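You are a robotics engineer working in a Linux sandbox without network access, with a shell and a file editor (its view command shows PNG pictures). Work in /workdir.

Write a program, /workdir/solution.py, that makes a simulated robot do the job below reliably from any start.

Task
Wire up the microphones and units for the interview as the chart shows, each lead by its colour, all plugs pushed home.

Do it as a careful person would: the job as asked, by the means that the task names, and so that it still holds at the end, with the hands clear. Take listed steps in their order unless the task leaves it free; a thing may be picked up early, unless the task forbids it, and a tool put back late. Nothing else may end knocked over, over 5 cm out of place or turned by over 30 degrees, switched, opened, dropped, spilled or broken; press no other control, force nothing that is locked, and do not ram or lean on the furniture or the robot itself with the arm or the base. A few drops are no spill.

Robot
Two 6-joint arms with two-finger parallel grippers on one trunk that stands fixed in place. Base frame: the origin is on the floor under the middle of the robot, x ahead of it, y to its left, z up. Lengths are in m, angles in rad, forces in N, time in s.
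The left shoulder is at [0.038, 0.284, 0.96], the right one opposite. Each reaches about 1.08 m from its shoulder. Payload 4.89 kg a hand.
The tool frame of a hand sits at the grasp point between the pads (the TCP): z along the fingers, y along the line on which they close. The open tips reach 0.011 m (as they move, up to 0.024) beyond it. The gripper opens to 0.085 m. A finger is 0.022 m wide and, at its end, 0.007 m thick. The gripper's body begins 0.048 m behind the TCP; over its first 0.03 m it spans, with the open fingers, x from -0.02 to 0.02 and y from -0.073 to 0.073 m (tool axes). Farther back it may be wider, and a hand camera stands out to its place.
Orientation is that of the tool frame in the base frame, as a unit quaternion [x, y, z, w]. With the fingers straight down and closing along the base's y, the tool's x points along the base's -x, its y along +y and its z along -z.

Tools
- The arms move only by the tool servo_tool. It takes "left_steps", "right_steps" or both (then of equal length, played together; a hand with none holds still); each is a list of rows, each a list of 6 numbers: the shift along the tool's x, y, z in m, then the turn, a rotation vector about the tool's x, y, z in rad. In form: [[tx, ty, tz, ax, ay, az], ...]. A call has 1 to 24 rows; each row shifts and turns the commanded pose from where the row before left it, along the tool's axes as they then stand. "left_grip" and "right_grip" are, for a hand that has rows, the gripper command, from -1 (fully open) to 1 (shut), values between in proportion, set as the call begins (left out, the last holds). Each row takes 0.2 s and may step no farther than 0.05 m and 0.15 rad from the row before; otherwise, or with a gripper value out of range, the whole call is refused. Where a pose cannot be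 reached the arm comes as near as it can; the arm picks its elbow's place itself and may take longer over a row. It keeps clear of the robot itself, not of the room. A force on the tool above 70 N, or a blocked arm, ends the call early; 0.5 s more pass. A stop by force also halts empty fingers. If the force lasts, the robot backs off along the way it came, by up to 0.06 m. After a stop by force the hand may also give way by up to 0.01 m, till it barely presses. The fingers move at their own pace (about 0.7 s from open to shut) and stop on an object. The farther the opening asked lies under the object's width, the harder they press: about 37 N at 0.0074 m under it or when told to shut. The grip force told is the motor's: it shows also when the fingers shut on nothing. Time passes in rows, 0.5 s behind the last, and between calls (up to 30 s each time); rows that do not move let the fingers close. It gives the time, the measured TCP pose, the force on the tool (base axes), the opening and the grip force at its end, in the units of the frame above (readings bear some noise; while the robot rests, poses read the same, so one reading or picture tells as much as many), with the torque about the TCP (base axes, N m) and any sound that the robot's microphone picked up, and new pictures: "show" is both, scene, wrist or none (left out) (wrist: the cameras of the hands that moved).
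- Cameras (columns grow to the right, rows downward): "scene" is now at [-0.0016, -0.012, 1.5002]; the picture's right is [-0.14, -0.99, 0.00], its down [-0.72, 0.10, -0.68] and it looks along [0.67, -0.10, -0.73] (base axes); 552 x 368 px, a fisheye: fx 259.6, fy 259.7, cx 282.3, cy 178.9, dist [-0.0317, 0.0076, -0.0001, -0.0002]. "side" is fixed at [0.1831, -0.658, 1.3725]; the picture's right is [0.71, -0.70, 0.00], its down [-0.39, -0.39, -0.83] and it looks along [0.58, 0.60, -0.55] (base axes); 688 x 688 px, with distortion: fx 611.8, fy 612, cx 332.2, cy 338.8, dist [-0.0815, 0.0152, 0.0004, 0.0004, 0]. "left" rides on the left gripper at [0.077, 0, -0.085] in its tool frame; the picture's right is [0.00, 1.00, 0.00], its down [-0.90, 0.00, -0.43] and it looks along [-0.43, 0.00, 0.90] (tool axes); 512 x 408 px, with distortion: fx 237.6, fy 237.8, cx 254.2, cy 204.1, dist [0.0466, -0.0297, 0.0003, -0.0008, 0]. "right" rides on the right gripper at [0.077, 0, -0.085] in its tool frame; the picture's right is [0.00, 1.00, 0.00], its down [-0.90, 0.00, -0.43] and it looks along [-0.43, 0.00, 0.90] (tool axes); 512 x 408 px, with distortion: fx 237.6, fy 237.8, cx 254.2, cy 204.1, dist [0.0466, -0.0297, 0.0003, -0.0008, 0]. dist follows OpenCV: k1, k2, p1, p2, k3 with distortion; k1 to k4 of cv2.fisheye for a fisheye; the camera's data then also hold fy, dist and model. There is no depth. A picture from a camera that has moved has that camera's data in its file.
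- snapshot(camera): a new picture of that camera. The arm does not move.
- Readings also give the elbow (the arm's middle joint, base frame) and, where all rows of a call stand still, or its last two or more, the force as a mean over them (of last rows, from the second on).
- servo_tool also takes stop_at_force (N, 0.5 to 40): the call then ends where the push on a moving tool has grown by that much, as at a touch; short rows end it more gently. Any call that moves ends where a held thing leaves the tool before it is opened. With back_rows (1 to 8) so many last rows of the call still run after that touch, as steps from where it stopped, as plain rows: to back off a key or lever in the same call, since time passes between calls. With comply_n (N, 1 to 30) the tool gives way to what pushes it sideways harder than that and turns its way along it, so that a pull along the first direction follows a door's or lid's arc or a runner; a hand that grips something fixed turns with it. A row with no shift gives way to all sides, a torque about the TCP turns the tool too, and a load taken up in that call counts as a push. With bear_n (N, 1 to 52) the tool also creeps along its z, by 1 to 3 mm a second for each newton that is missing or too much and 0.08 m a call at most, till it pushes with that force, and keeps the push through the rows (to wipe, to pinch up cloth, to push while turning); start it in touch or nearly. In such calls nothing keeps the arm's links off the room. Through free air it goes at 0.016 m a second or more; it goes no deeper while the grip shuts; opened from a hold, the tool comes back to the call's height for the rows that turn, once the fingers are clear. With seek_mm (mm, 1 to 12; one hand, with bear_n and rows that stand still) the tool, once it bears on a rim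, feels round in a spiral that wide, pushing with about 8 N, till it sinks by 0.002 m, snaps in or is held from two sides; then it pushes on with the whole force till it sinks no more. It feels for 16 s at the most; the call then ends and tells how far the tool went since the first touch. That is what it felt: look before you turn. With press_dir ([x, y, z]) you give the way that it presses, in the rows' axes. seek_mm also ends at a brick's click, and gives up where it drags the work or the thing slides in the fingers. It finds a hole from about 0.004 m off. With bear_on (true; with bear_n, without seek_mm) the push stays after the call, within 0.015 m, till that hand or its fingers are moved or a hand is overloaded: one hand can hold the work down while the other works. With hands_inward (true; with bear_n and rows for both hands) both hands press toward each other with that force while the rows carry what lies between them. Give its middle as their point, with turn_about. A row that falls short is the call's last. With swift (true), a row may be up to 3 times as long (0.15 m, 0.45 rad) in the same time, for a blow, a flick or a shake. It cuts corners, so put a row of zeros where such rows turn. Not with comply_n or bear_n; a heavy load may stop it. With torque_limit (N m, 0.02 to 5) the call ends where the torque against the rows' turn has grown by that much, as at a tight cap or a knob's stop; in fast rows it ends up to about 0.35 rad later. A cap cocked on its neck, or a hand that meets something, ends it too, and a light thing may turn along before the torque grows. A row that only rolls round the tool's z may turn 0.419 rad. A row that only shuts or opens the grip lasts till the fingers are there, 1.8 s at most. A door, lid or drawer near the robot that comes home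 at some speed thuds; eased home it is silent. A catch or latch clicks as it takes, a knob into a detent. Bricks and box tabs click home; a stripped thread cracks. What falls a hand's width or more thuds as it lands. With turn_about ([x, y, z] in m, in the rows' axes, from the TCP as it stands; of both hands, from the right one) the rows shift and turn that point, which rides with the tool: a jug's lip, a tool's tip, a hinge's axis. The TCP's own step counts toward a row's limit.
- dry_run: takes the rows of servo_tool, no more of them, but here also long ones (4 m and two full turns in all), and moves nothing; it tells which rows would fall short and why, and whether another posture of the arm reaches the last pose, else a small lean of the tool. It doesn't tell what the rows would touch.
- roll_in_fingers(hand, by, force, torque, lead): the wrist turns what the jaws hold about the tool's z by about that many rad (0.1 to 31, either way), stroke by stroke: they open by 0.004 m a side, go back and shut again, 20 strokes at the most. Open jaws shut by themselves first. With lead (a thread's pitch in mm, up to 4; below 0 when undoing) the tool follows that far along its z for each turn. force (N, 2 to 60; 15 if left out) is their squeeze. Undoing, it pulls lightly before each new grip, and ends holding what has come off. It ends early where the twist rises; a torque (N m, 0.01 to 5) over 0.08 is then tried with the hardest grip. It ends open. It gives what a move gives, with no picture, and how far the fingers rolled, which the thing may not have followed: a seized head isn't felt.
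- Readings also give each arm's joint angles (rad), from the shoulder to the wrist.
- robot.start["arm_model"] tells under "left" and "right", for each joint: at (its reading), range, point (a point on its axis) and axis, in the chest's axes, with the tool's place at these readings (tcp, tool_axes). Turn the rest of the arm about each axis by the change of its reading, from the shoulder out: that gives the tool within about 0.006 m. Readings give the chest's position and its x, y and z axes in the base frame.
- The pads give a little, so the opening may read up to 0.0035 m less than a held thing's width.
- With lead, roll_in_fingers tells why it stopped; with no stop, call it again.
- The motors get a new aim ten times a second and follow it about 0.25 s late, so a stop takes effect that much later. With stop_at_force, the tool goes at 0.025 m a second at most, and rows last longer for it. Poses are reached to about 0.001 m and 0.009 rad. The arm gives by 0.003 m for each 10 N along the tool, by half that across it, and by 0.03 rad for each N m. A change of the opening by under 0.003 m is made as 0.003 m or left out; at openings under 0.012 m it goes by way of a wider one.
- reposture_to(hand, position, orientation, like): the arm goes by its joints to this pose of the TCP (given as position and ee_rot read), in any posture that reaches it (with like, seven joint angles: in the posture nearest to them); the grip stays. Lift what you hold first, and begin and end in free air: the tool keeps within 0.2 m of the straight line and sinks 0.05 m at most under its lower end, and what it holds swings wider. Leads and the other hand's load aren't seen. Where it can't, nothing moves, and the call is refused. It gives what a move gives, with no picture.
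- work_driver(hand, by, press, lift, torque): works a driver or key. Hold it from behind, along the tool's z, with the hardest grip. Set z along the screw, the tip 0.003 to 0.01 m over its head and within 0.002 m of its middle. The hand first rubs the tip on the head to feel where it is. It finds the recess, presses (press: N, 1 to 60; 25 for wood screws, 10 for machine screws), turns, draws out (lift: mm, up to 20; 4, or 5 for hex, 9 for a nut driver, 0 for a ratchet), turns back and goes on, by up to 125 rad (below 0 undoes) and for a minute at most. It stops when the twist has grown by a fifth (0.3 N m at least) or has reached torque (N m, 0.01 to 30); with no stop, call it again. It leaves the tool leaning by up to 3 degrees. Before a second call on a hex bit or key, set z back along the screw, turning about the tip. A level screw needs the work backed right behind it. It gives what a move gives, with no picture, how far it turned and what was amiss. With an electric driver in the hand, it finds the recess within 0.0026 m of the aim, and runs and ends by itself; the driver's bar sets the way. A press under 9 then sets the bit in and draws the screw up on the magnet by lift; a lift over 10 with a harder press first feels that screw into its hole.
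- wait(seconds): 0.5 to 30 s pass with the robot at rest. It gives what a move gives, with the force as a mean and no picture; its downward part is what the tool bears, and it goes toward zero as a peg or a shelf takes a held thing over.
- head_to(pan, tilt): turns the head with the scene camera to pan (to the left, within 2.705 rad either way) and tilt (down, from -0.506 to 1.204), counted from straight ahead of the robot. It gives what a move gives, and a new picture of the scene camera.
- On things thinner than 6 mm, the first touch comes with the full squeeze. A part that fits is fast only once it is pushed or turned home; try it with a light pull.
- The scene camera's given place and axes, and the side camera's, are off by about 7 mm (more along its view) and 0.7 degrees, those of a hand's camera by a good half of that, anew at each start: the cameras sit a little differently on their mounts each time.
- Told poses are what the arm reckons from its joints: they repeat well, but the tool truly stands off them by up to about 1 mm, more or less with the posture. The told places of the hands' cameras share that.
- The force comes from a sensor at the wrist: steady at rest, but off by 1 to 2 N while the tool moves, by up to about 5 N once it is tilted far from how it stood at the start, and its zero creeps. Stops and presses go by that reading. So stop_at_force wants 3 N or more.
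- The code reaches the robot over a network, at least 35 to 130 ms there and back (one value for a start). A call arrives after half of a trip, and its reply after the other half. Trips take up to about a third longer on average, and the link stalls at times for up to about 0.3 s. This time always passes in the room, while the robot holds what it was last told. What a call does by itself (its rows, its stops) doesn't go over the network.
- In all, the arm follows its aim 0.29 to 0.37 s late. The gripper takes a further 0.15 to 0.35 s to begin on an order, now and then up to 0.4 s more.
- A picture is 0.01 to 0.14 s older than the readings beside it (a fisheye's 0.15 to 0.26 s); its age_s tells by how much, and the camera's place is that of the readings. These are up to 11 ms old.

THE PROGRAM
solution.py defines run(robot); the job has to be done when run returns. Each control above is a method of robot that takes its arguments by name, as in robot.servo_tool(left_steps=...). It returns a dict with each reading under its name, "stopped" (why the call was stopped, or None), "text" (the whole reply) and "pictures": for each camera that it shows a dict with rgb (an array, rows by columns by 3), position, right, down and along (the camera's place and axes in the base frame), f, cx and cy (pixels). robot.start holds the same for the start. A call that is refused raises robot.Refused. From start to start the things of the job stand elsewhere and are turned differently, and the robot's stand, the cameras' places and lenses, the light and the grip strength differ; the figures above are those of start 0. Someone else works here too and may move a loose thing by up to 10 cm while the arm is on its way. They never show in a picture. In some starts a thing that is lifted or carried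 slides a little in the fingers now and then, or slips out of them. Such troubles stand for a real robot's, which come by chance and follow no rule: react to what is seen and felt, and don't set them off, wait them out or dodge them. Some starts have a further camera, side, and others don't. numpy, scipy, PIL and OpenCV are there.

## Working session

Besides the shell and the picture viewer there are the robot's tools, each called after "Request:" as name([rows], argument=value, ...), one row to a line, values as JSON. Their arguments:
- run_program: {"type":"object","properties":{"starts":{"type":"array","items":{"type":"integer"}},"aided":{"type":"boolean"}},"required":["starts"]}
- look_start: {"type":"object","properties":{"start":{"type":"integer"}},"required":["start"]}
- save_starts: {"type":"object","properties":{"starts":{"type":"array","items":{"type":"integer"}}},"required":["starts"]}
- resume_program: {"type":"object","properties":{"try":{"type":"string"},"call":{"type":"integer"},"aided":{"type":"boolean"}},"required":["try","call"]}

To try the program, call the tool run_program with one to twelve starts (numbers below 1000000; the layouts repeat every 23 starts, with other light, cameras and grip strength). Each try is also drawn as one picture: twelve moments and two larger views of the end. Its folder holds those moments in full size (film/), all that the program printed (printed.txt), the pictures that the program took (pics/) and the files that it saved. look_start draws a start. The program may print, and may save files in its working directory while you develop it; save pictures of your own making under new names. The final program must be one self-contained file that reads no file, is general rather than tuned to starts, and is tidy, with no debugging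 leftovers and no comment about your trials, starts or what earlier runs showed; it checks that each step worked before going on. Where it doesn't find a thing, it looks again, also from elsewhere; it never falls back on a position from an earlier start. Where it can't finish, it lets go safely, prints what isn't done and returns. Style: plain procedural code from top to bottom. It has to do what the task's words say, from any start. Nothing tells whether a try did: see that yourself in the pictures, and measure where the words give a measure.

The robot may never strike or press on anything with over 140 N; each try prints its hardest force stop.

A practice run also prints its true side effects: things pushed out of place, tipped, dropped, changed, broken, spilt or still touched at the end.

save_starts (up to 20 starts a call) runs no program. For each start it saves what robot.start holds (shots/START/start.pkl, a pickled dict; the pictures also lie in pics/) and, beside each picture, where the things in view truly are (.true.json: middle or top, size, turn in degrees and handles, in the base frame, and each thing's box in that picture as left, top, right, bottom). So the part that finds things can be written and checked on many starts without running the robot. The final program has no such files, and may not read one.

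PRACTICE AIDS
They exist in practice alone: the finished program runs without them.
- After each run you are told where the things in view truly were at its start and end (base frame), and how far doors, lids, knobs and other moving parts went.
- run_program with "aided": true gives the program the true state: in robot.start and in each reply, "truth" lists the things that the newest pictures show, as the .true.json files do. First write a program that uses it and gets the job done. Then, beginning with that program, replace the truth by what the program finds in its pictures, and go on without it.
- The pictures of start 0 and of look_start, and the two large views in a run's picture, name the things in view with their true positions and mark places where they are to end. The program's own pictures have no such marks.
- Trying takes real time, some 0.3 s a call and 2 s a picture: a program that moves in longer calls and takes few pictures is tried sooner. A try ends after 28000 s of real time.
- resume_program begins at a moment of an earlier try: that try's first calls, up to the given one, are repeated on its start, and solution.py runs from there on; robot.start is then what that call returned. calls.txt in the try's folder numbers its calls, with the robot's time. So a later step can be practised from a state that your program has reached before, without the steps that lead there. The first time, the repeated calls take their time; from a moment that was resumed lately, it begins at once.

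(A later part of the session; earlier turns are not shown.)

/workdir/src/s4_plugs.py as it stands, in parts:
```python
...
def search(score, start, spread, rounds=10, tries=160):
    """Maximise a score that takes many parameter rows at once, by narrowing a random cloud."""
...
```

View /workdir/runs/012_start62/film/08_391s.png

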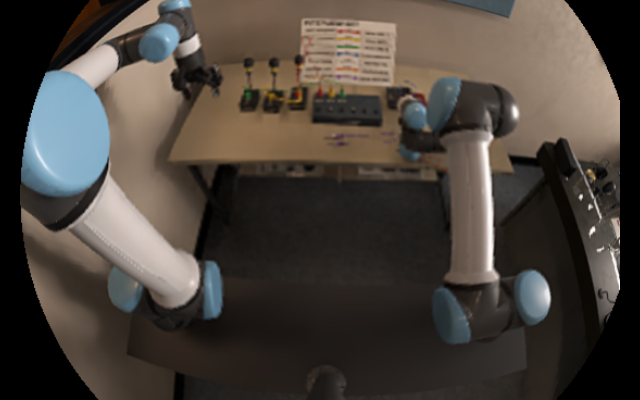

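```bash
cd /workdir; grep -H "close look" runs/01[12]_start*/notes.txt | python3 -c "
import sys,re
for l in sys.stdin:
    if 'None' in l: print(l.strip()[:140]); continue
    m=re.search(r'array\(\[(.*?)\]\)',l); v=[float(x) for x in m.group(1).split(',')]
    if max(map(abs,v))>4: print(l.strip()[:170])
"; grep -H "in hand" runs/012_start*/notes.txt | python3 -c "
import sys,re
for l in sys.stdin:
    v=[float(x) for x in re.findall(r'-?\d+\.\d*',l.split('in hand')[1])]
    if abs(v[0])>3.5 or abs(v[1])>2 or abs(v[2])>7 or v[4]<0.7: print(l.strip()[:170])
"; cat dev/k2.py; cat dev/dbg.py
```

```text
runs/012_start49/notes.txt:[54 127s] in hand [1.3 2.1 2.5 0.4] 0.9
runs/012_start56/notes.txt:[36 95s] in hand [ 0.9  4.2  2.3 -0.3] 0.93
runs/012_start56/notes.txt:[48 111s] in hand [-0.6  0.8 11.9 -0.9] 0.57
runs/012_start56/notes.txt:[144 300s] in hand [ 0.1 -0.1  1.7 -0.2] 0.67
runs/012_start56/notes.txt:[296 606s] in hand [-6.2 -0.2 -0.9  0.4] 0.65
runs/012_start60/notes.txt:[136 259s] in hand [-0.8  0.   2.2 -0.7] 0.6
runs/012_start60/notes.txt:[258 487s] in hand [ 0.1 -2.2 -1.4 -0.3] 0.87
runs/012_start60/notes.txt:[307 577s] in hand [ 0.5 -2.3  0.3 -0.9] 0.99
runs/012_start60/notes.txt:[363 675s] in hand [-9.3  0.  -0.4  0. ] 0.74
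runs/012_start62/notes.txt:[123 256s] in hand [1.8 0.1 1.3 0.9] 0.69
runs/012_start66/notes.txt:[235 516s] in hand [-1.1  0.7  4.8  0.4] 0.68
runs/012_start68/notes.txt:[126 276s] in hand [-0.4  0.1  1.2  0.4] 0.66
runs/012_start68/notes.txt:[268 563s] in hand [-0.  -0.2  8.   0.6] 0.69
runs/012_start68/notes.txt:[270 566s] in hand [-0.4 -1.4 -4.7 -0.6] 0.67
from off import *
ims=[]
for a in sys.argv[1:]:
    r,c=a.split(':'); run=r.replace('_','_start'); L,d=state(run,int(c))
    V=[view_at(run,k) for k in d['views']]; p=d['plug']; hand=d['hand']
    t=time.time(); plan=plan_connection(hand,p,d['neighbours'],d['empty'],V)
    print(a,show(p),'|',plan and (plan['socket'],show(plan['grasp']),round(plan['cost'],2)),'%.1fs'%(time.time()-t))
    v=V[-1]; im=v['rgb'].copy(); draw_plug(im,v,p)
    def draw_grasp(g,col):
        for piece in (gripper_pieces(g['gap'])[i] for i in (0,5)):
            q=project(v,g['pose'][0]+piece@g['pose'][1].T); cv2.polylines(im,[cv2.convexHull(np.round(q).astype(np.int32))],True,col,1)
    if plan:
        draw_grasp(plan['grasp'],(255,255,0))
        held=in_hand(p,plan['grasp']['pose']); yaw=plan_plugging(hand,p['kind'],held,plan['socket'])[1]
        world['aim'][hand]=raised(plan['grasp']['pose'],0.03)
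        before=shifted(plugging_pose(held,socket_point(hand,plan['socket'])+(0.048+PLUGS[p['kind']]['nose'])*UP,yaw),-0.07*heading(yaw))
        t=time.time(); r=route(hand,before,0.014,held_points(p,held)); print('    route',[np.round(q[0],3).tolist() for q in r],'%.1fs'%(time.time()-t))
    if plan is None or plan['grasp']['crowded']:
        t=time.time(); cord=trace_cord(V,p); W=without_lead(V,p,cord); pinch=plan_pinch(hand,p,cord,d['neighbours'],W)
        print('    pinch',len(cord),pinch and (show(pinch[0]),show(pinch[1])),'%.1fs'%(time.time()-t))
        for q in project(v,cord): cv2.circle(im,tuple(np.round(q).astype(int)),1,(0,255,255),-1)
        if pinch:
            draw_grasp(pinch[1],(255,0,0)); t=time.time()
            r=plan_resting(hand,p,pinch[0],in_hand(pinch[0],pinch[1]['pose']),W); print('    %.1fs'%(time.time()-t))
            if r: cv2.circle(im,tuple(np.round(project(v,r[1])).astype(int)),4,(255,0,255),-1)
    ims.append(up(im))
mont(ims,4,0.8)


# ---- practice-only logging ----
import pickle as _pk, time as _tm, traceback as _tb
np.set_printoptions(precision=4, suppress=True, linewidth=250, legacy="1.25")
_LOG = []; _NOTES = []; _DUMPS = []
def note(*a):
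    _NOTES.append('[%d %.0fs] ' % (len(_LOG) - 1, world['reading']['time']) + ' '.join(str(x) for x in a).replace('array', ''))
def show(d):
    if 'pose' in d:
        return 'lean %.0f roll %.0f depth %.1f gap %.1f%s cost %.2f' % (np.degrees(d['lean']), np.degrees(d['roll']), d['depth'] * 1000, d['gap'] * 1000, ' flip' * d['flip'] + ' CROWDED' * d.get('crowded', False), d['cost'])
    return '%s %s yaw %.0f dip %.0f %s %.2f' % (d['kind'], np.round(d['shoulder'], 3), np.degrees(yaw_of(d['direction'])), -np.degrees(np.arcsin(d['direction'][2])), 'flat' if d['flat'] else 'AIR', d.get('score', 0))
_make_view = make_view
def make_view(hand, picture):
    v = _make_view(hand, picture); v['call'] = len(_LOG) - 1
    return v
def dump(views, **kw):
    w = {k: v for k, v in world.items() if k not in ('robot', 'reading')}
    _DUMPS.append(_pk.loads(_pk.dumps(dict(kw, world=w, call=len(_LOG) - 1, views=[v['call'] for v in views]))))
def _strip(r):
    r = dict(r); r['pictures'] = {k: {a: b for a, b in v.items() if a != 'rgb'} for k, v in r.get('pictures', {}).items()}
    return r
class _Proxy:
    def __init__(self, robot):
        self._r = robot; self.start = robot.start; self.Refused = robot.Refused
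        _LOG.append(('start', {}, _strip(robot.start)))
    def __getattr__(self, name):
        def f(**kw):
            r = getattr(self._r, name)(**kw)
            _LOG.append((name, dict(kw), _strip(r)))
            if r.get('heard') and r['heard'] != 'snap': note('HEARD', r['heard'])
            return r
        return f
_run = run
def run(robot):
    try:
        _run(_Proxy(robot))
    except Exception:
        note(_tb.format_exc()); print(_tb.format_exc()[-600:])
    finally:
        print('CPU %.0f END %.0f seated %d' % (_tm.process_time(), world['reading']['time'], len(world['seated'])),
              {k: sum(k in l for l in _NOTES) for k in ('---', 'PINCH', 'cone', 'SHORT', 'box again', 'HEARD', 'GONE', 'UPRIGHT', 'no clear')})
        if not globals().get('REPLAY'):
            _pk.dump(_LOG, open('log.pkl', 'wb')); _pk.dump(_DUMPS, open('dumps.pkl', 'wb'))
            open('notes.txt', 'w').write('\n'.join(_NOTES) + '\n')Traceback (most recent call last):
  File "<string>", line 5, in <module>
    m=re.search(r'array\(\[(.*?)\]\)',l); v=[float(x) for x in m.group(1).split(',')]
                                                               ^^^^^^^
AttributeError: 'NoneType' object has no attribute 'group'
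```

```bash
cd /workdir; grep -H "close look" runs/01[12]_start*/notes.txt | python3 -c "
import sys,re
for l in sys.stdin:
    if 'None' in l: print(l.strip()[:140]); continue
    m=re.search(r'\(\[(.*?)\]\)',l); v=[float(x) for x in m.group(1).split(',')]
    if max(map(abs,v))>4: print(l.strip()[:170])
"; python3 dev/ns.py 012 56 60 50 68 | sed 's/<[0-9]* stands in[^>]*>//g'
```

```text
runs/011_start0/notes.txt:[252 520s] close look None
runs/011_start0/notes.txt:[281 584s] close look (([-0.2, -1.5, -7.8]), 'jack [0.682 0.012 0.74 ] yaw 57 dip 15 AIR 0.64')
runs/011_start0/notes.txt:[291 610s] close look (([-11.2,   9.9,   6.5]), 'jack [0.667 0.033 0.754] yaw 71 dip -3 AIR 0.85')
runs/011_start0/notes.txt:[390 817s] close look None
runs/011_start1/notes.txt:[264 518s] close look None
runs/011_start1/notes.txt:[268 532s] close look (([ -1.8,   2.9, -10.9]), 'jack [ 0.946 -0.426  0.774] yaw 107 dip 69 AIR 0.77')
runs/011_start1/notes.txt:[333 636s] close look (([-2.8, -3.8,  5.7]), 'jack [ 0.754 -0.251  0.753] yaw -178 dip -6 AIR 0.74')
runs/011_start1/notes.txt:[346 659s] close look None
runs/011_start1/notes.txt:[354 674s] close look None
runs/011_start1/notes.txt:[507 990s] close look (([11. , -7.1, -9.5]), 'jack [ 0.977 -0.389  0.746] yaw -71 dip 8 AIR 1.07')
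runs/011_start14/notes.txt:[271 550s] close look None
runs/011_start14/notes.txt:[300 610s] close look (([-7.5,  1.9, -0. ]), 'jack [0.741 0.    0.75 ] yaw 81 dip -0 flat 1.10')
runs/011_start14/notes.txt:[379 797s] close look None
runs/011_start14/notes.txt:[392 836s] close look None
runs/011_start14/notes.txt:[396 850s] close look None
runs/011_start14/notes.txt:[411 892s] close look (([ 5.3, -1.5,  8.1]), 'jack [0.663 0.029 0.75 ] yaw 82 dip -0 flat 0.91')
runs/011_start2/notes.txt:[272 553s] close look None
runs/011_start20/notes.txt:[350 695s] close look None
runs/011_start22/notes.txt:[233 492s] close look (([-2.6,  0.3,  5.9]), 'jack [ 0.757 -0.277  0.753] yaw 93 dip -9 AIR 0.98')
runs/011_start3/notes.txt:[319 618s] close look None
runs/011_start3/notes.txt:[327 629s] close look None
runs/011_start3/notes.txt:[335 640s] close look None
runs/011_start3/notes.txt:[343 649s] close look None
runs/011_start3/notes.txt:[351 658s] close look None
runs/011_start3/notes.txt:[359 667s] close look None
runs/011_start3/notes.txt:[367 676s] close look None
runs/011_start3/notes.txt:[375 686s] close look None
runs/011_start3/notes.txt:[383 695s] close look None
runs/011_start3/notes.txt:[391 704s] close look None
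runs/011_start3/notes.txt:[399 713s] close look None
runs/011_start3/notes.txt:[407 722s] close look None
runs/011_start5/notes.txt:[285 557s] close look None
runs/011_start5/notes.txt:[323 630s] close look (([ 2.2, -5.6,  9.9]), 'jack [0.646 0.106 0.748] yaw 67 dip -0 flat 1.11')
runs/011_start5/notes.txt:[338 664s] close look None
runs/011_start5/notes.txt:[360 697s] close look None
runs/011_start5/notes.txt:[370 708s] close look None
runs/011_start5/notes.txt:[380 719s] close look None
runs/011_start5/notes.txt:[390 729s] close look None
runs/011_start5/notes.txt:[400 738s] close look None
runs/011_start5/notes.txt:[410 748s] close look None
runs/011_start5/notes.txt:[422 759s] close look None
runs/011_start5/notes.txt:[432 768s] close look None
runs/011_start5/notes.txt:[444 779s] close look None
runs/011_start5/notes.txt:[454 789s] close look None
runs/011_start7/notes.txt:[289 575s] close look None
runs/011_start7/notes.txt:[309 606s] close look None
runs/011_start7/notes.txt:[319 618s] close look None
runs/011_start7/notes.txt:[329 629s] close look None
runs/011_start7/notes.txt:[339 640s] close look None
runs/011_start7/notes.txt:[349 650s] close look None
runs/011_start7/notes.txt:[359 659s] close look (([ 20.1,  -5.9, -17.2]), 'jack [ 1.103 -0.069  0.744] yaw -49 dip 27 AIR 0.77')
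runs/011_start9/notes.txt:[264 554s] close look None
runs/012_start47/notes.txt:[184 374s] close look (([ 0.3,  1.8, -4.5]), 'jack [ 0.8   -0.197  0.743] yaw 120 dip 3 AIR 1.10')
runs/012_start51/notes.txt:[335 661s] close look (([ 2. ,  0.2, -5.1]), 'jack [ 0.719 -0.286  0.747] yaw 137 dip 9 AIR 1.01')
runs/012_start66/notes.txt:[261 560s] close look (([16. , 19.3, 13.4]), 'jack [ 0.914 -0.319  0.782] yaw 37 dip -1 AIR 0.76')
runs/012_start66/notes.txt:[265 576s] close look (([16.3, 19.7, 13.4]), 'jack [ 0.915 -0.319  0.781] yaw 38 dip -0 AIR 0.76')
runs/012_start68/notes.txt:[311 644s] close look (([-1.5, -0. ,  5. ]), 'jack [ 0.757 -0.276  0.753] yaw 94 dip -9 AIR 0.96')
===== 56
18 red: seen 1.10,1.07 close 0.824 0.13 0.75 y-90 d0 f 1.10 | host OUT L24 R13 4.4 25.4 1.21 2.34 |t-0.1 g19.7 ih [0.3 -0.2 -0.7 -0.8] 0.87 yaw0 c0.42 ih [0.9 4.2 2.3 -0.3] 0.93 yaw-30 c0.57 try0.6 try5.0 . . . . . ih [-0.6 0.8 11.9 -0.9] 0.57 <52 cone 0.0183 [ 2.1 -0.6 -0.3]> . . . SNAP22 
60 red: seen 1.05 close 0.777 0.129 0.75 y-113 d0 f 1.10 | mixer MIC 1 L45 R7 6.8 29.4 0.38 0.7 |t-0.2 g19.7 ih [0.7 0.3 4.2 0.5] 0.84 yaw0 c0.91 try6.3 . SNAP13 
83 yellow: seen 1.09,1.08 close 0.752 0.129 0.75 y-90 d0 f 1.10 | guest 1 OUT L45 R0 9.0 29.4 0.12 0.44 |t0.1 g19.7 ih [-0.5 -0.2 2.8 -0.7] 0.81 yaw0 c0.83 try6.2 . SNAP13 
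105 yellow: seen 1.02 close 0.701 0.13 0.75 y-118 d0 f 1.11 | mixer MIC 2 L45 R0 9.0 29.4 0.00 0.63 |t0.1 g19.7 ih [-0.1 0.5 3.6 -0.3] 0.92 yaw30 c0.94 try1.7 try5.7 . SNAP13 
130 green: seen 1.10,1.10 close 0.659 0.124 0.75 y-91 d0 f 1.11 | guest 2 OUT L45 R0 9.0 29.4 0.38 0.7 |t-0.0 g19.1 ih [0.1 -0.1 1.7 -0.2] 0.67 yaw0 c0.85 try4.5 . . SNAP15 
153 green: seen 1.10 close 0.614 0.13 0.75 y-127 d0 f 1.11 | mixer MIC 3 L45 R0 9.0 29.4 0.00 0.63 |t0.1 g19.7 ih [0.2 0.4 3.9 -0.1] 0.82 yaw30 c0.93 try5.0 . . SNAP15 
177 blue: seen 1.04,1.04 close 0.829 -0.246 0.748 y96 d-0 f 1.08 | amp IN L31 R0 6.2 23.8 0.72 1.64 |t-0.8 g13.9 ih [-0.9 -1.1 -0.1 1. ] 0.95 yaw0 c0.82 try5.5 . . SNAP15 
200 blue: seen 0.91 close 0.794 -0.234 0.749 y148 d10 A 1.04 | mixer PHONES L45 R0 9.0 23.8 0.12 0.47 g13.9 ih [0. -1.2 0.6 0.9] 0.94 yaw0 c0.95 try6.5 . . . . SNAP21 
225 purple: seen 1.10,1.10 close 0.702 -0.062 0.748 y73 d-0 f 1.11 | mixer RETURN L45 R0 6.1 23.8 0.00 0.35 |t-0.5 g13.9 ih [-1.4 -0.7 -0.2 0.6] 0.89 yaw0 c0.92 try6.4 . . SNAP15 
248 purple: seen 1.07 close 0.694 -0.084 0.747 y125 d8 A 1.11 | link RETURN L45 R-7 7.4 23.8 0.28 0.63 |t-0.8 g13.6 ih [-0.8 -0.3 0.5 -0.1] 0.86 yaw0 c0.96 try5.7 . . . . SNAP21 
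273 orange: seen 1.10,1.10 close 0.674 -0.26 0.748 y74 d-0 f 1.11 | link IN L45 R0 6.1 23.8 0.00 0.35 |t-0.7 g13.6 ih [-1.1 -0.6 0.4 0.4] 0.79 yaw0 c0.95 try6.4 . . . . . ih [-6.2 -0.2 -0.9 0.4] 0.65 <300 cone 0.0084 [ 1.6 -3.1 -0.1]> SNAP15 
305 orange: seen 1.02 close 0.695 -0.351 0.749 y127 d9 A 1.10 | recorder OUT L45 R0 9.0 23.8 0.46 0.82 |t-0.8 g13.9 ih [-0.3 -1.8 0.2 1.3] 0.89 yaw0 c0.94 try6.4 . . . . SNAP21 
330 white: seen 1.08,1.07 close 0.758 -0.282 0.748 y84 d-0 f 1.03 | recorder IN L45 R0 6.1 23.8 0.00 0.35 |t-0.8 g13.6 ih [-0.9 -0.4 0.1 0.4] 0.84 yaw0 c0.95 try6.4 . . . SNAP18 
354 white: seen 0.94 close 0.713 -0.283 0.748 y137 d-0 f 0.98 | mixer MAIN L45 R0 6.1 23.8 0.00 0.35 |t-0.9 g13.9 ih [-0.5 -0.4 -0.3 1.3] 1.0 yaw0 c0.93 try5.5 . . . SNAP18                             
===== 60
26 red: seen 1.09,1.08 close 0.825 0.08 0.75 y-91 d0 f 1.11 | host OUT L31 R13 4.5 29.4 0.87 1.76 |t-1.2 g19.8 ih [-0.3 0.1 0.6 -0.3] 0.81 yaw0 c0.68 try5.7 . . . SNAP18 
51 red: seen 1.08 close 0.777 0.079 0.75 y-109 d0 f 1.09 | mixer MIC 1 L45 R0 9.0 25.4 0.66 0.97 |t-1.0 g19.4 ih [1.2 -0.2 3.1 -0.3] 0.79 yaw0 c0.89 try6.0 . . SNAP15 
74 yellow: seen 1.10,1.09 close 0.752 0.079 0.75 y-90 d0 f 1.10 | guest 1 OUT L45 R0 9.0 29.4 0.20 0.52 |t-1.0 g19.4 ih [0.2 -0.5 3.6 0. ] 0.75 yaw0 c0.82 try6.2 . SNAP13 
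96 yellow: seen 1.08 close 0.7 0.083 0.75 y-122 d0 f 1.11 | mixer MIC 2 L45 R0 9.0 29.4 0.10 0.72 |t-1.3 g19.4 ih [-0.2 0.2 4.6 -0.4] 0.91 yaw30 c0.91 try7.5 . SNAP13 
118 green: seen 1.09 close 0.677 0.071 0.75 y-92 d0 f 1.10 | guest 2 OUT L45 R0 9.0 29.4 0.00 0.32 |t-1.3 g19.4 ih [-0.8 0. 2.2 -0.7] 0.6 yaw0 c0.81 try5.4 . . SNAP15 
145 green: seen 1.08 close 0.669 0.123 0.75 y-133 d0 f 1.10 | mixer MIC 3 L45 R0 9.0 29.4 0.00 0.62 |t-1.3 g19.4 ih [-0.1 0. 6.2 -0.5] 0.88 yaw15 c0.9 try3.8 . . . SNAP18 
170 blue: seen 1.03,1.03 close 0.835 -0.282 0.748 y105 d-0 f 1.09 | amp IN L45 R0 6.1 23.8 0.88 1.23 |t-1.6 g14.1 ih [0.3 -0.5 -0.6 -1.4] 0.95 yaw0 c0.87 try5.8 . . . SNAP18 
195 blue: seen 0.96 close 0.799 -0.272 0.75 y151 d11 A 1.05 | mixer PHONES L38 R0 9.0 23.8 0.10 0.76 g14.1 ih [-0.9 -0.7 -2.4 -0.2] 1.05 yaw0 c0.87 try6.7 . . . . SNAP21 
220 purple: seen 1.10,1.10 close 0.748 -0.001 0.748 y72 d-0 f 1.10 | mixer RETURN L45 R0 6.1 23.8 0.00 0.35 |t-1.6 g14.1 ih [-0.2 -1.1 -0.2 -0.4] 1.05 yaw0 c0.92 try6.6 . . . SNAP18 
244 purple: seen 1.08 close 0.742 -0.049 0.748 y117 d-0 f 1.09 | link RETURN L24 R0 6.2 23.8 0.10 1.25 |t-1.4 g13.7 ih [0.1 -2.2 -1.4 -0.3] 0.87 yaw0 c0.89 try6.1 . . . SNAP18 
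268 orange: seen 1.28,1.10 close 0.687 -0.279 0.748 y104 d-0 f 1.10 | link IN L45 R0 6.1 23.8 0.03 0.38 |t-1.6 g13.7 ih [0.4 -0.9 2.8 -0.2] 0.83 yaw0 c0.96 try6.6 . . . . . 
293 orange: seen 0.94 close 0.748 -0.426 0.748 y138 d-0 f 1.05 | recorder OUT L45 R0 6.1 23.8 0.10 0.45 |t-1.5 g13.7 ih [0.5 -2.3 0.3 -0.9] 0.99 yaw0 c0.96 try5.9 . . SNAP15 
316 white: seen 1.08,1.08 close 0.764 -0.178 0.748 y95 d-0 f 1.03 | recorder IN L45 R-7 4.0 19.8 1.12 1.47 |t-1.7 g14.1 ih [-0.1 -0.6 -0.5 -0.9] 0.97 yaw0 c0.95 try5.8 . . SNAP15 
340 white: seen 0.99 close 0.749 -0.272 0.748 y123 d-0 f 1.05 | mixer MAIN L45 R0 6.1 23.8 0.00 0.35 |t-1.7 g13.7 ih [0.1 -0.2 0.8 -0.6] 1.16 yaw0 c0.92 try6.5 . . . . . ih [-9.3 0. -0.4 0. ] 0.74 <367 cone 0.0084 [ 1.3  1.6 -1.1]> . SNAP20                             
===== 50
18 red: seen 1.07,1.07 close 0.825 0.131 0.751 y-90 d0 f 1.11 | host OUT L31 R13 4.5 29.4 0.87 1.76 |t-0.7 g19.5 ih [0.5 0.1 0.3 -0.3] 0.84 yaw0 c0.76 try4.5 . . SNAP15 
41 red: seen 1.01 close 0.776 0.13 0.751 y-127 d0 f 1.11 | mixer MIC 1 L45 R7 6.6 29.4 0.28 0.6 |t-0.4 g19.5 ih [0.3 0.3 2. -0.3] 0.84 yaw0 c0.87 try6.7 . SNAP13 
64 yellow: seen 1.08,1.08 close 0.751 0.13 0.751 y-91 d0 f 1.11 | guest 1 OUT L45 R0 9.0 29.4 0.18 0.5 |t-0.2 g19.5 ih [0.5 0.2 2.9 -0.5] 0.91 yaw0 c0.82 try7.5 SNAP12 
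85 yellow: seen 1.01 close 0.699 0.135 0.751 y-122 d0 f 1.10 | mixer MIC 2 L45 R0 9.0 29.4 0.00 0.63 |t-0.1 g19.5 ih [0.2 0.2 2.7 -0.2] 0.91 yaw15 c0.92 try4.3 . . . SNAP18 
109 green: seen 1.08,1.07 close 0.676 0.192 0.751 y-94 d0 f 1.10 | guest 2 OUT L45 R0 9.0 29.4 0.35 0.67 |t-0.4 g19.2 ih [-0.5 0.4 0.7 -0.3] 0.73 yaw0 c0.84 try6.1 . . SNAP15 
132 green: seen 1.10 close 0.629 0.199 0.751 y-129 d0 f 1.10 | mixer MIC 3 L45 R0 9.0 29.4 0.00 0.63 |t-0.3 g19.5 ih [0.1 0.2 2.7 -0.4] 0.87 yaw15 c0.92 try6.7 . SNAP13 
156 blue: seen 1.03,1.02 close 0.834 -0.234 0.748 y92 d-0 f 1.10 | amp IN L38 R-7 3.6 23.8 1.00 1.66 |t-1.0 g13.9 ih [-1.3 -0.6 0.3 1.6] 0.82 yaw0 c0.75 try5.7 . . . . SNAP21 
181 blue: seen 1.03 close 0.792 -0.234 0.751 y111 d15 A 1.11 | mixer PHONES L45 R0 9.0 23.8 0.00 0.35 g13.9 ih [-0.4 -0.3 0.5 0.7] 0.99 yaw0 c0.96 try5.5 . . SNAP15 
203 purple: seen 1.10,1.10 close 0.719 0.053 0.748 y86 d-0 f 1.10 | mixer RETURN L45 R0 6.1 23.8 0.13 0.49 |t-0.7 g13.6 ih [-1.3 -1.3 0.1 1.2] 0.89 yaw0 c0.94 try5.9 . . SNAP15 
226 purple: seen 1.05 close 0.712 -0.022 0.748 y119 d-0 f 1.10 | link RETURN L24 R-7 3.8 19.8 1.00 2.15 |t-1.2 g13.9 ih [-1. -1.1 -0.8 1.3] 0.89 yaw0 c0.93 try6.2 . . SNAP15 
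249 orange: seen 1.10,1.09 close 0.674 -0.251 0.748 y93 d-0 f 1.10 | link IN L45 R0 6.1 23.8 0.12 0.47 |t-1.0 g13.6 ih [-0.8 -0.6 0.7 1.4] 0.75 yaw0 c0.96 try5.8 . . SNAP15 
272 orange: seen 1.03 close 0.685 -0.347 0.748 y136 d-0 f 1.10 | recorder OUT L45 R0 6.1 23.8 0.10 0.45 |t-1.2 g13.9 ih [-0.9 -0.8 0.1 0.7] 0.99 yaw0 c0.95 try5.9 . . SNAP15 
295 white: seen 0.99,0.94 close 0.787 -0.268 0.748 y94 d-0 f 0.84 <299 PINCH lean 45 roll -7 depth 3.9 gap 23.8 CROWDED cost 5.80 ('cord [ 0.788 -0.306  0.748] yaw 94 dip 1 AIR 0.00> | recorder IN L45 R-7 3.9 23.8 CROWDED 5.80 6.15 |t3.2 SHORT@304!the held thing left the tool; the commanded pose is now the 
304 white: seen 1.02,1.01 close 0.761 -0.278 0.748 y117 d-0 f 1.01 <308 PINCH lean 38 roll 0 depth 6.2 gap 23.8 CROWDED cost 5.16 ('cord [ 0.787 -0.326  0.748] yaw 116 dip 2 AIR 0.00> |t-1.0 g4.0 <315 resting [ 0.746 -0.326  0.748] 90 0.27>
320 white: seen 1.07,1.02 close 0.745 -0.327 0.748 y89 d-0 f 1.02 | recorder IN L45 R7 3.8 19.8 1.32 1.67 |t-0.1 g13.9 ih [-0.3 -0.3 0.5 1.1] 0.87 yaw0 c0.95 try6.4 . . . . SNAP21 
345 white: seen 1.03 close 0.748 -0.297 0.748 y132 d9 A 1.02 | mixer MAIN L45 R0 9.0 23.8 0.00 0.35 |t-1.1 g13.9 ih [-0.4 -0.3 -0.1 0.4] 1.03 yaw0 c0.95 try5.9 . . . . SNAP21                              
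===== 68
20 red: seen 1.10,1.08 close 0.825 0.103 0.75 y-94 d0 f 1.11 | host OUT L45 R7 6.6 29.4 0.30 0.62 |t-0.4 g19.6 ih [-0.3 0. 2. -0.1] 0.78 yaw0 c0.87 try7.1 . SNAP13 
43 red: seen 1.02 close 0.778 0.105 0.75 y-139 d0 f 1.11 | mixer MIC 1 L45 R7 6.4 29.4 0.55 0.86 |t-0.2 g19.2 ih [-0.2 0.6 3.1 -0.7] 0.84 yaw0 c0.89 try5.7 . . SNAP15 
68 yellow: seen 1.10,1.06 close 0.75 0.08 0.75 y-90 d0 f 1.11 | guest 1 OUT L45 R0 9.0 29.4 0.22 0.54 |t-0.0 g19.6 ih [-0.5 -0. 1.8 -0. ] 0.84 yaw0 c0.84 try5.9 . SNAP13 
90 yellow: seen 1.01 close 0.7 0.086 0.75 y-129 d0 f 1.11 | mixer MIC 2 L45 R0 9.0 29.4 0.00 0.62 |t-0.2 g19.6 ih [-0.2 0.2 3.3 -0.4] 0.98 yaw30 c0.96 try7.4 . SNAP13 
112 green: seen 1.10,1.10 close 0.675 0.079 0.75 y-89 d0 f 1.11 | guest 2 OUT L45 R0 9.0 29.4 0.36 0.68 |t0.0 g19.2 ih [-0.4 0.1 1.2 0.4] 0.66 yaw0 c0.85 try5.8 . SNAP13 
134 green: seen 1.08 close 0.67 0.124 0.75 y-137 d0 f 1.11 | mixer MIC 3 L45 R0 9.0 29.4 0.00 0.62 |t-0.2 g19.6 ih [0. 0.4 3.2 -0.6] 0.89 yaw30 c0.95 try5.1 . . SNAP15 
159 blue: seen 1.05,0.94 close 0.821 -0.276 0.748 y92 d-0 f 1.09 | amp IN L38 R0 6.2 23.8 0.00 0.66 |t-0.9 g14.0 ih [-1. -1.1 0.6 1.5] 0.81 yaw0 c0.72 try6.3 . . SNAP15 
182 blue: seen 0.82 close 0.781 -0.27 0.747 y147 d8 A 1.01 | mixer PHONES L45 R0 9.0 23.8 0.10 0.45 |t-0.7 g14.0 ih [-0.8 -0.2 0.3 0.2] 0.94 yaw0 c0.93 try5.5 . . . SNAP18 
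206 purple: seen 1.10,1.09 close 0.728 -0.094 0.748 y61 d-0 f 1.10 | mixer RETURN L45 R0 6.1 23.8 0.05 0.41 |t-0.9 g14.0 ih [-1.3 -0.5 0.2 0.3] 0.87 yaw0 c0.91 try6.1 . . SNAP15 
229 purple: seen 1.10 close 0.702 -0.048 0.748 y119 d-0 f 1.07 | link RETURN L38 R0 6.2 23.8 0.22 0.88 |t-0.8 g13.6 ih [-0.6 -1.4 0.1 1. ] 0.8 yaw0 c0.92 try5.8 . . . . SNAP21 
254 orange: seen 1.09,1.09 close 0.669 -0.28 0.748 y100 d-0 f 1.10 | link IN L45 R0 6.0 19.8 0.44 0.8 |t0.1 g13.6 ih [-0. -0.2 8. 0.6] 0.69 ih [-0.4 -1.4 -4.7 -0.6] 0.67 yaw0 c0.92 try-0.4 try5.6 . . . SNAP18 
283 orange: seen 0.94 close 0.713 -0.402 0.748 y140 d-0 f 1.06 | recorder OUT L45 R0 6.1 23.8 0.00 0.35 |t-0.8 g14.0 ih [-0.3 -1.7 0.8 0.7] 0.83 yaw0 c0.92 try5.5 . . . SNAP18 
307 white: seen 0.99,0.99 close 0.757 -0.276 0.753 y94 d-9 A 0.96 <311 PINCH lean 45 roll 0 depth 7.4 gap 23.8 CROWDED cost 4.89 ('cord [ 0.778 -0.389  0.751] yaw 118 dip -8 AIR 0.0> |t-0.9 g3.5 <318 resting [ 0.739 -0.389  0.748] 90 0.27>
323 white: seen 1.00,0.83 close 0.77 -0.387 0.746 y75 d1 A 0.87 <327 PINCH lean 45 roll 0 depth 4.6 gap 23.8 CROWDED cost 5.28 ('cord [ 0.753 -0.456  0.745] yaw 68 dip 11 AIR 0.00> g3.2 <333 resting [ 0.724 -0.436  0.748] 90 0.24>
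338 white: seen 1.02,1.01 close 0.768 -0.43 0.748 y81 d-0 f 0.99 | recorder IN L45 R0 6.1 23.8 0.00 0.35 |t-0.9 g14.0 ih [-1.5 -0.1 -0.1 0.1] 0.76 yaw0 c0.92 try6.4 . . . SNAP18 
363 white: seen 0.85 close 0.72 -0.438 0.747 y156 d6 A 0.93 | mixer MAIN L45 R0 8.1 23.8 0.00 0.35 |t-1.0 g14.0 ih [-0.5 0. 0.4 0.3] 1.03 yaw0 c0.91 try5.4 . . SNAP15                             
```

```bash
cd /workdir; python3 dev/k2.py 012_66:161 012_66:170 012_66:190 012_66:207 012_66:216 012_66:225 012_66:261 012_66:271 2>&1 | cut -c1-330
```

```text
012_66:161 jack [ 0.844 -0.292  0.748] yaw 68 dip -0 flat 1.08 | None 0.6s
    pinch 23 ('jack [ 0.844 -0.292  0.748] yaw 68 dip -0 flat 1.08', 'lean 20 roll -7 depth 4.2 gap 19.8 flip cost 2.05') 4.8s
resting [ 0.697 -0.352  0.748] 90 0.59
    0.4s
012_66:170 jack [ 0.844 -0.291  0.749] yaw 70 dip -6 AIR 1.09 | None 0.6s
    pinch 23 ('cord [ 0.806 -0.402  0.743] yaw 83 dip 0 flat 0.00', 'lean 20 roll 0 depth 1.4 gap 18.5 cost 0.56') 1.8s
resting [ 0.712 -0.402  0.748] 90 0.32
    0.4s
012_66:190 jack [ 0.754 -0.394  0.749] yaw 78 dip 2 AIR 1.00 | (('amp', 'IN'), 'lean 45 roll 0 depth 8.6 gap 23.8 CROWDED cost 4.00', np.float64(4.35)) 1.9s
    route [[0.813, -0.287, 0.896]] 0.0s
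    pinch 23 ('cord [ 0.723 -0.497  0.749] yaw 72 dip 1 AIR 0.00', 'lean 0 roll 0 depth 7.1 gap 18.5 flip cost 0.06') 5.8s
resting [ 0.682 -0.497  0.748] 90 0.22
    0.3s
012_66:207 jack [ 0.7   -0.526  0.748] yaw 81 dip -0 flat 0.87 | (('amp', 'IN'), 'lean 45 roll 0 depth 6.1 gap 23.8 CROWDED cost 4.35', np.float64(4.7)) 1.5s
    route [[0.81, -0.287, 0.896]] 0.0s
    pinch 23 ('cord [ 0.676 -0.609  0.75 ] yaw 91 dip -3 AIR 0.00', 'lean 0 roll 0 depth 5.9 gap 18.5 cost 0.00') 3.6s
resting [ 0.652 -0.609  0.748] 90 0.08
    0.3s
012_66:216 jack [ 0.679 -0.506  0.748] yaw 99 dip -0 flat 1.03 | (('amp', 'IN'), 'lean 45 roll 0 depth 6.1 gap 23.8 CROWDED cost 5.07', np.float64(5.42)) 1.5s
    route [[0.81, -0.287, 0.896]] 0.0s
    pinch 23 ('cord [ 0.677 -0.605  0.747] yaw 88 dip 2 AIR 0.00', 'lean 0 roll 0 depth 6.1 gap 18.5 flip cost 0.00') 4.4s
resting [ 0.652 -0.605  0.748] 90 0.09
    0.4s
012_66:225 jack [ 0.708 -0.527  0.748] yaw 72 dip -0 flat 1.01 | (('amp', 'IN'), 'lean 45 roll 0 depth 6.1 gap 23.8 CROWDED cost 4.71', np.float64(5.07)) 1.5s
    route [[0.81, -0.287, 0.896]] 0.0s
    pinch 23 ('cord [ 0.677 -0.599  0.751] yaw 81 dip -1 AIR 0.00', 'lean 0 roll 0 depth 8.8 gap 18.5 flip cost 0.00') 2.9s
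resting [ 0.652 -0.599  0.748] 90 0.12
    0.3s
012_66:261 jack [ 0.914 -0.319  0.782] yaw 37 dip -1 AIR 0.76 | None 1.4s
    pinch 2 None 2.2s
012_66:271 jack [ 0.898 -0.338  0.769] yaw -82 dip 63 AIR 1.00 | None 0.0s
    pinch 23 ('jack [ 0.898 -0.338  0.769] yaw -82 dip 63 AIR 1.00', 'lean 20 roll 7 depth 5.0 gap 19.8 flip cost 0.51') 11.9s
resting [ 0.712 -0.418  0.748] 270 0.65
    0.4s
```

View /workdir/tmp/m.png

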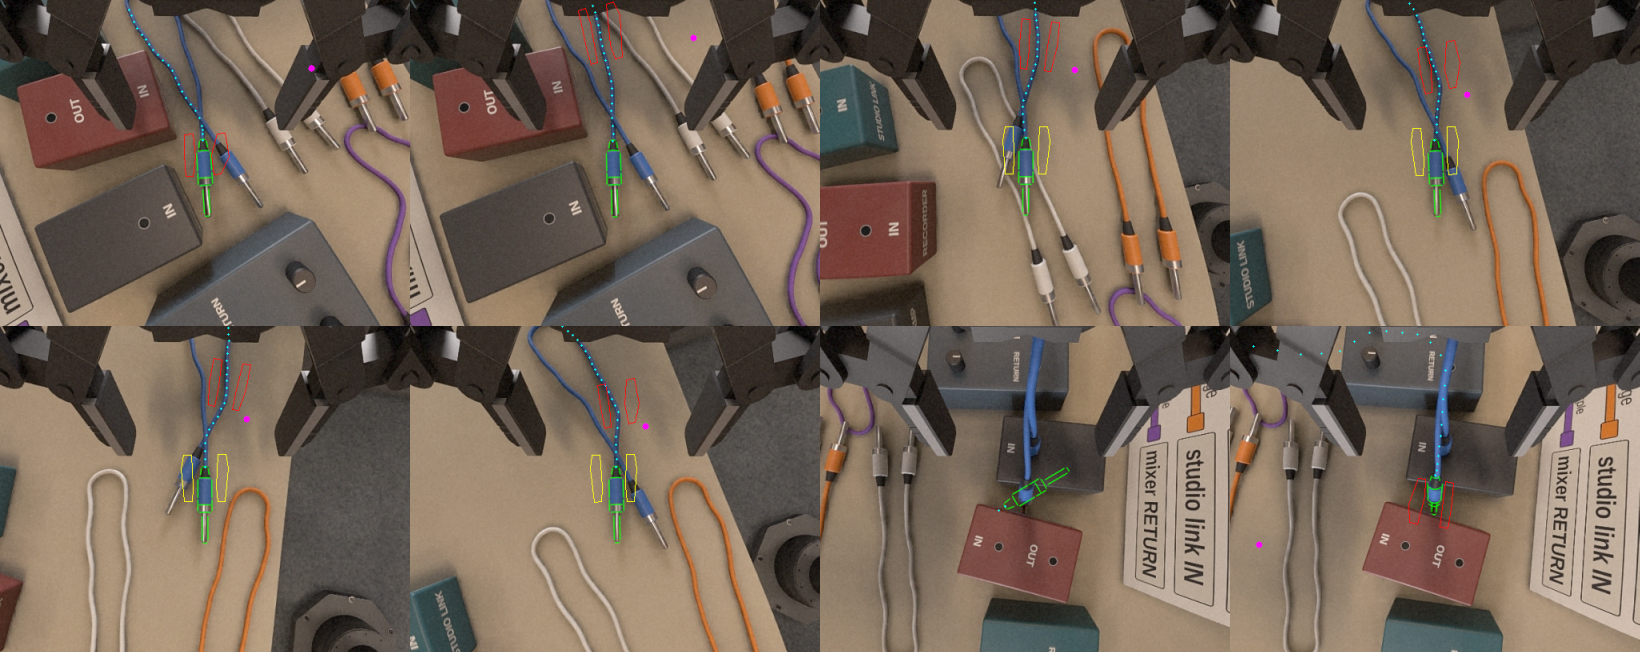

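```bash
cd /workdir; grep -H "PINCH" runs/012_start*/notes.txt | cut -c1-60; python3 dev/k2.py 012_50:299 012_50:308 012_50:324 012_68:311 012_68:327 012_68:342 $(grep -H "PINCH" runs/012_start47/notes.txt | sed -E 's/runs.012_start([0-9]+).notes.txt:\[([0-9]+) .*/012_\1:\2/' | tail -2) 2>&1 | grep -v "^    [0-9r]" | cut -c1-250
```

```text
runs/012_start47/notes.txt:[314 620s] PINCH lean 45 roll -7 
runs/012_start48/notes.txt:[212 432s] PINCH None ('jack [ 0.
runs/012_start50/notes.txt:[299 621s] PINCH lean 45 roll -7 
runs/012_start50/notes.txt:[308 658s] PINCH lean 38 roll 0 d
runs/012_start62/notes.txt:[159 325s] PINCH None ('jack [ 0.
runs/012_start66/notes.txt:[161 328s] PINCH None ('jack [ 0.
runs/012_start66/notes.txt:[170 358s] PINCH None ('cord [ 0.
runs/012_start66/notes.txt:[190 402s] PINCH lean 45 roll 0 d
runs/012_start66/notes.txt:[261 560s] PINCH None None
runs/012_start66/notes.txt:[265 576s] PINCH None None
runs/012_start66/notes.txt:[271 597s] PINCH None ('jack [ 0.
runs/012_start66/notes.txt:[337 741s] PINCH None ('jack [ 0.
runs/012_start68/notes.txt:[311 644s] PINCH lean 45 roll 0 d
runs/012_start68/notes.txt:[327 686s] PINCH lean 45 roll 0 d
012_50:299 jack [ 0.787 -0.268  0.748] yaw 94 dip -0 flat 0.84 | (('recorder', 'IN'), 'lean 45 roll -7 depth 3.9 gap 23.8 CROWDED cost 5.80', np.float64(6.15)) 1.9s
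    pinch 23 ('cord [ 0.788 -0.306  0.748] yaw 94 dip 1 AIR 0.00', 'lean 0 roll 0 depth 5.7 gap 18.5 CROWDED cost 4.00') 8.2s
resting [ 0.746 -0.326  0.748] 90 0.16
012_50:308 jack [ 0.761 -0.278  0.748] yaw 117 dip -0 flat 1.01 | (('recorder', 'IN'), 'lean 38 roll 0 depth 6.2 gap 23.8 CROWDED cost 5.16', np.float64(5.81)) 1.9s
    pinch 23 ('cord [ 0.787 -0.326  0.748] yaw 116 dip 2 AIR 0.00', 'lean -20 roll 0 depth 5.0 gap 18.5 cost 0.11') 4.1s
resting [ 0.746 -0.326  0.748] 90 0.27
012_50:324 jack [ 0.745 -0.327  0.748] yaw 89 dip -0 flat 1.02 | (('recorder', 'IN'), 'lean 45 roll 7 depth 3.8 gap 19.8 cost 1.32', np.float64(1.67)) 1.9s
012_68:311 jack [ 0.757 -0.276  0.753] yaw 94 dip -9 AIR 0.96 | (('recorder', 'IN'), 'lean 45 roll 0 depth 7.4 gap 23.8 CROWDED cost 4.89', np.float64(5.25)) 1.9s
    pinch 23 ('cord [ 0.778 -0.389  0.751] yaw 118 dip -8 AIR 0.00', 'lean 0 roll 0 depth 4.2 gap 18.5 cost 0.00') 5.7s
resting [ 0.739 -0.389  0.748] 90 0.27
012_68:327 jack [ 0.77  -0.387  0.746] yaw 75 dip 1 AIR 0.87 | (('recorder', 'IN'), 'lean 45 roll 0 depth 4.6 gap 23.8 CROWDED cost 5.28', np.float64(5.63)) 1.8s
    pinch 23 ('cord [ 0.753 -0.456  0.745] yaw 68 dip 11 AIR 0.00', 'lean 40 roll 0 depth 5.0 gap 18.5 flip cost 0.41') 6.4s
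resting [ 0.724 -0.436  0.748] 90 0.24
012_68:342 jack [ 0.768 -0.43   0.748] yaw 81 dip -0 flat 0.99 | (('recorder', 'IN'), 'lean 45 roll 0 depth 6.1 gap 23.8 cost 0.00', np.float64(0.35)) 1.9s
012_47:314 jack [ 0.773 -0.231  0.748] yaw 115 dip -0 flat 0.79 | (('recorder', 'IN'), 'lean 45 roll -7 depth 3.6 gap 23.8 CROWDED cost 5.70', np.float64(6.05)) 1.7s
    pinch 23 ('cord [ 0.789 -0.284  0.749] yaw 129 dip 1 AIR 0.00', 'lean -20 roll 0 depth 7.1 gap 18.5 cost 0.00') 2.7s
resting [ 0.766 -0.304  0.748] 90 0.3
```

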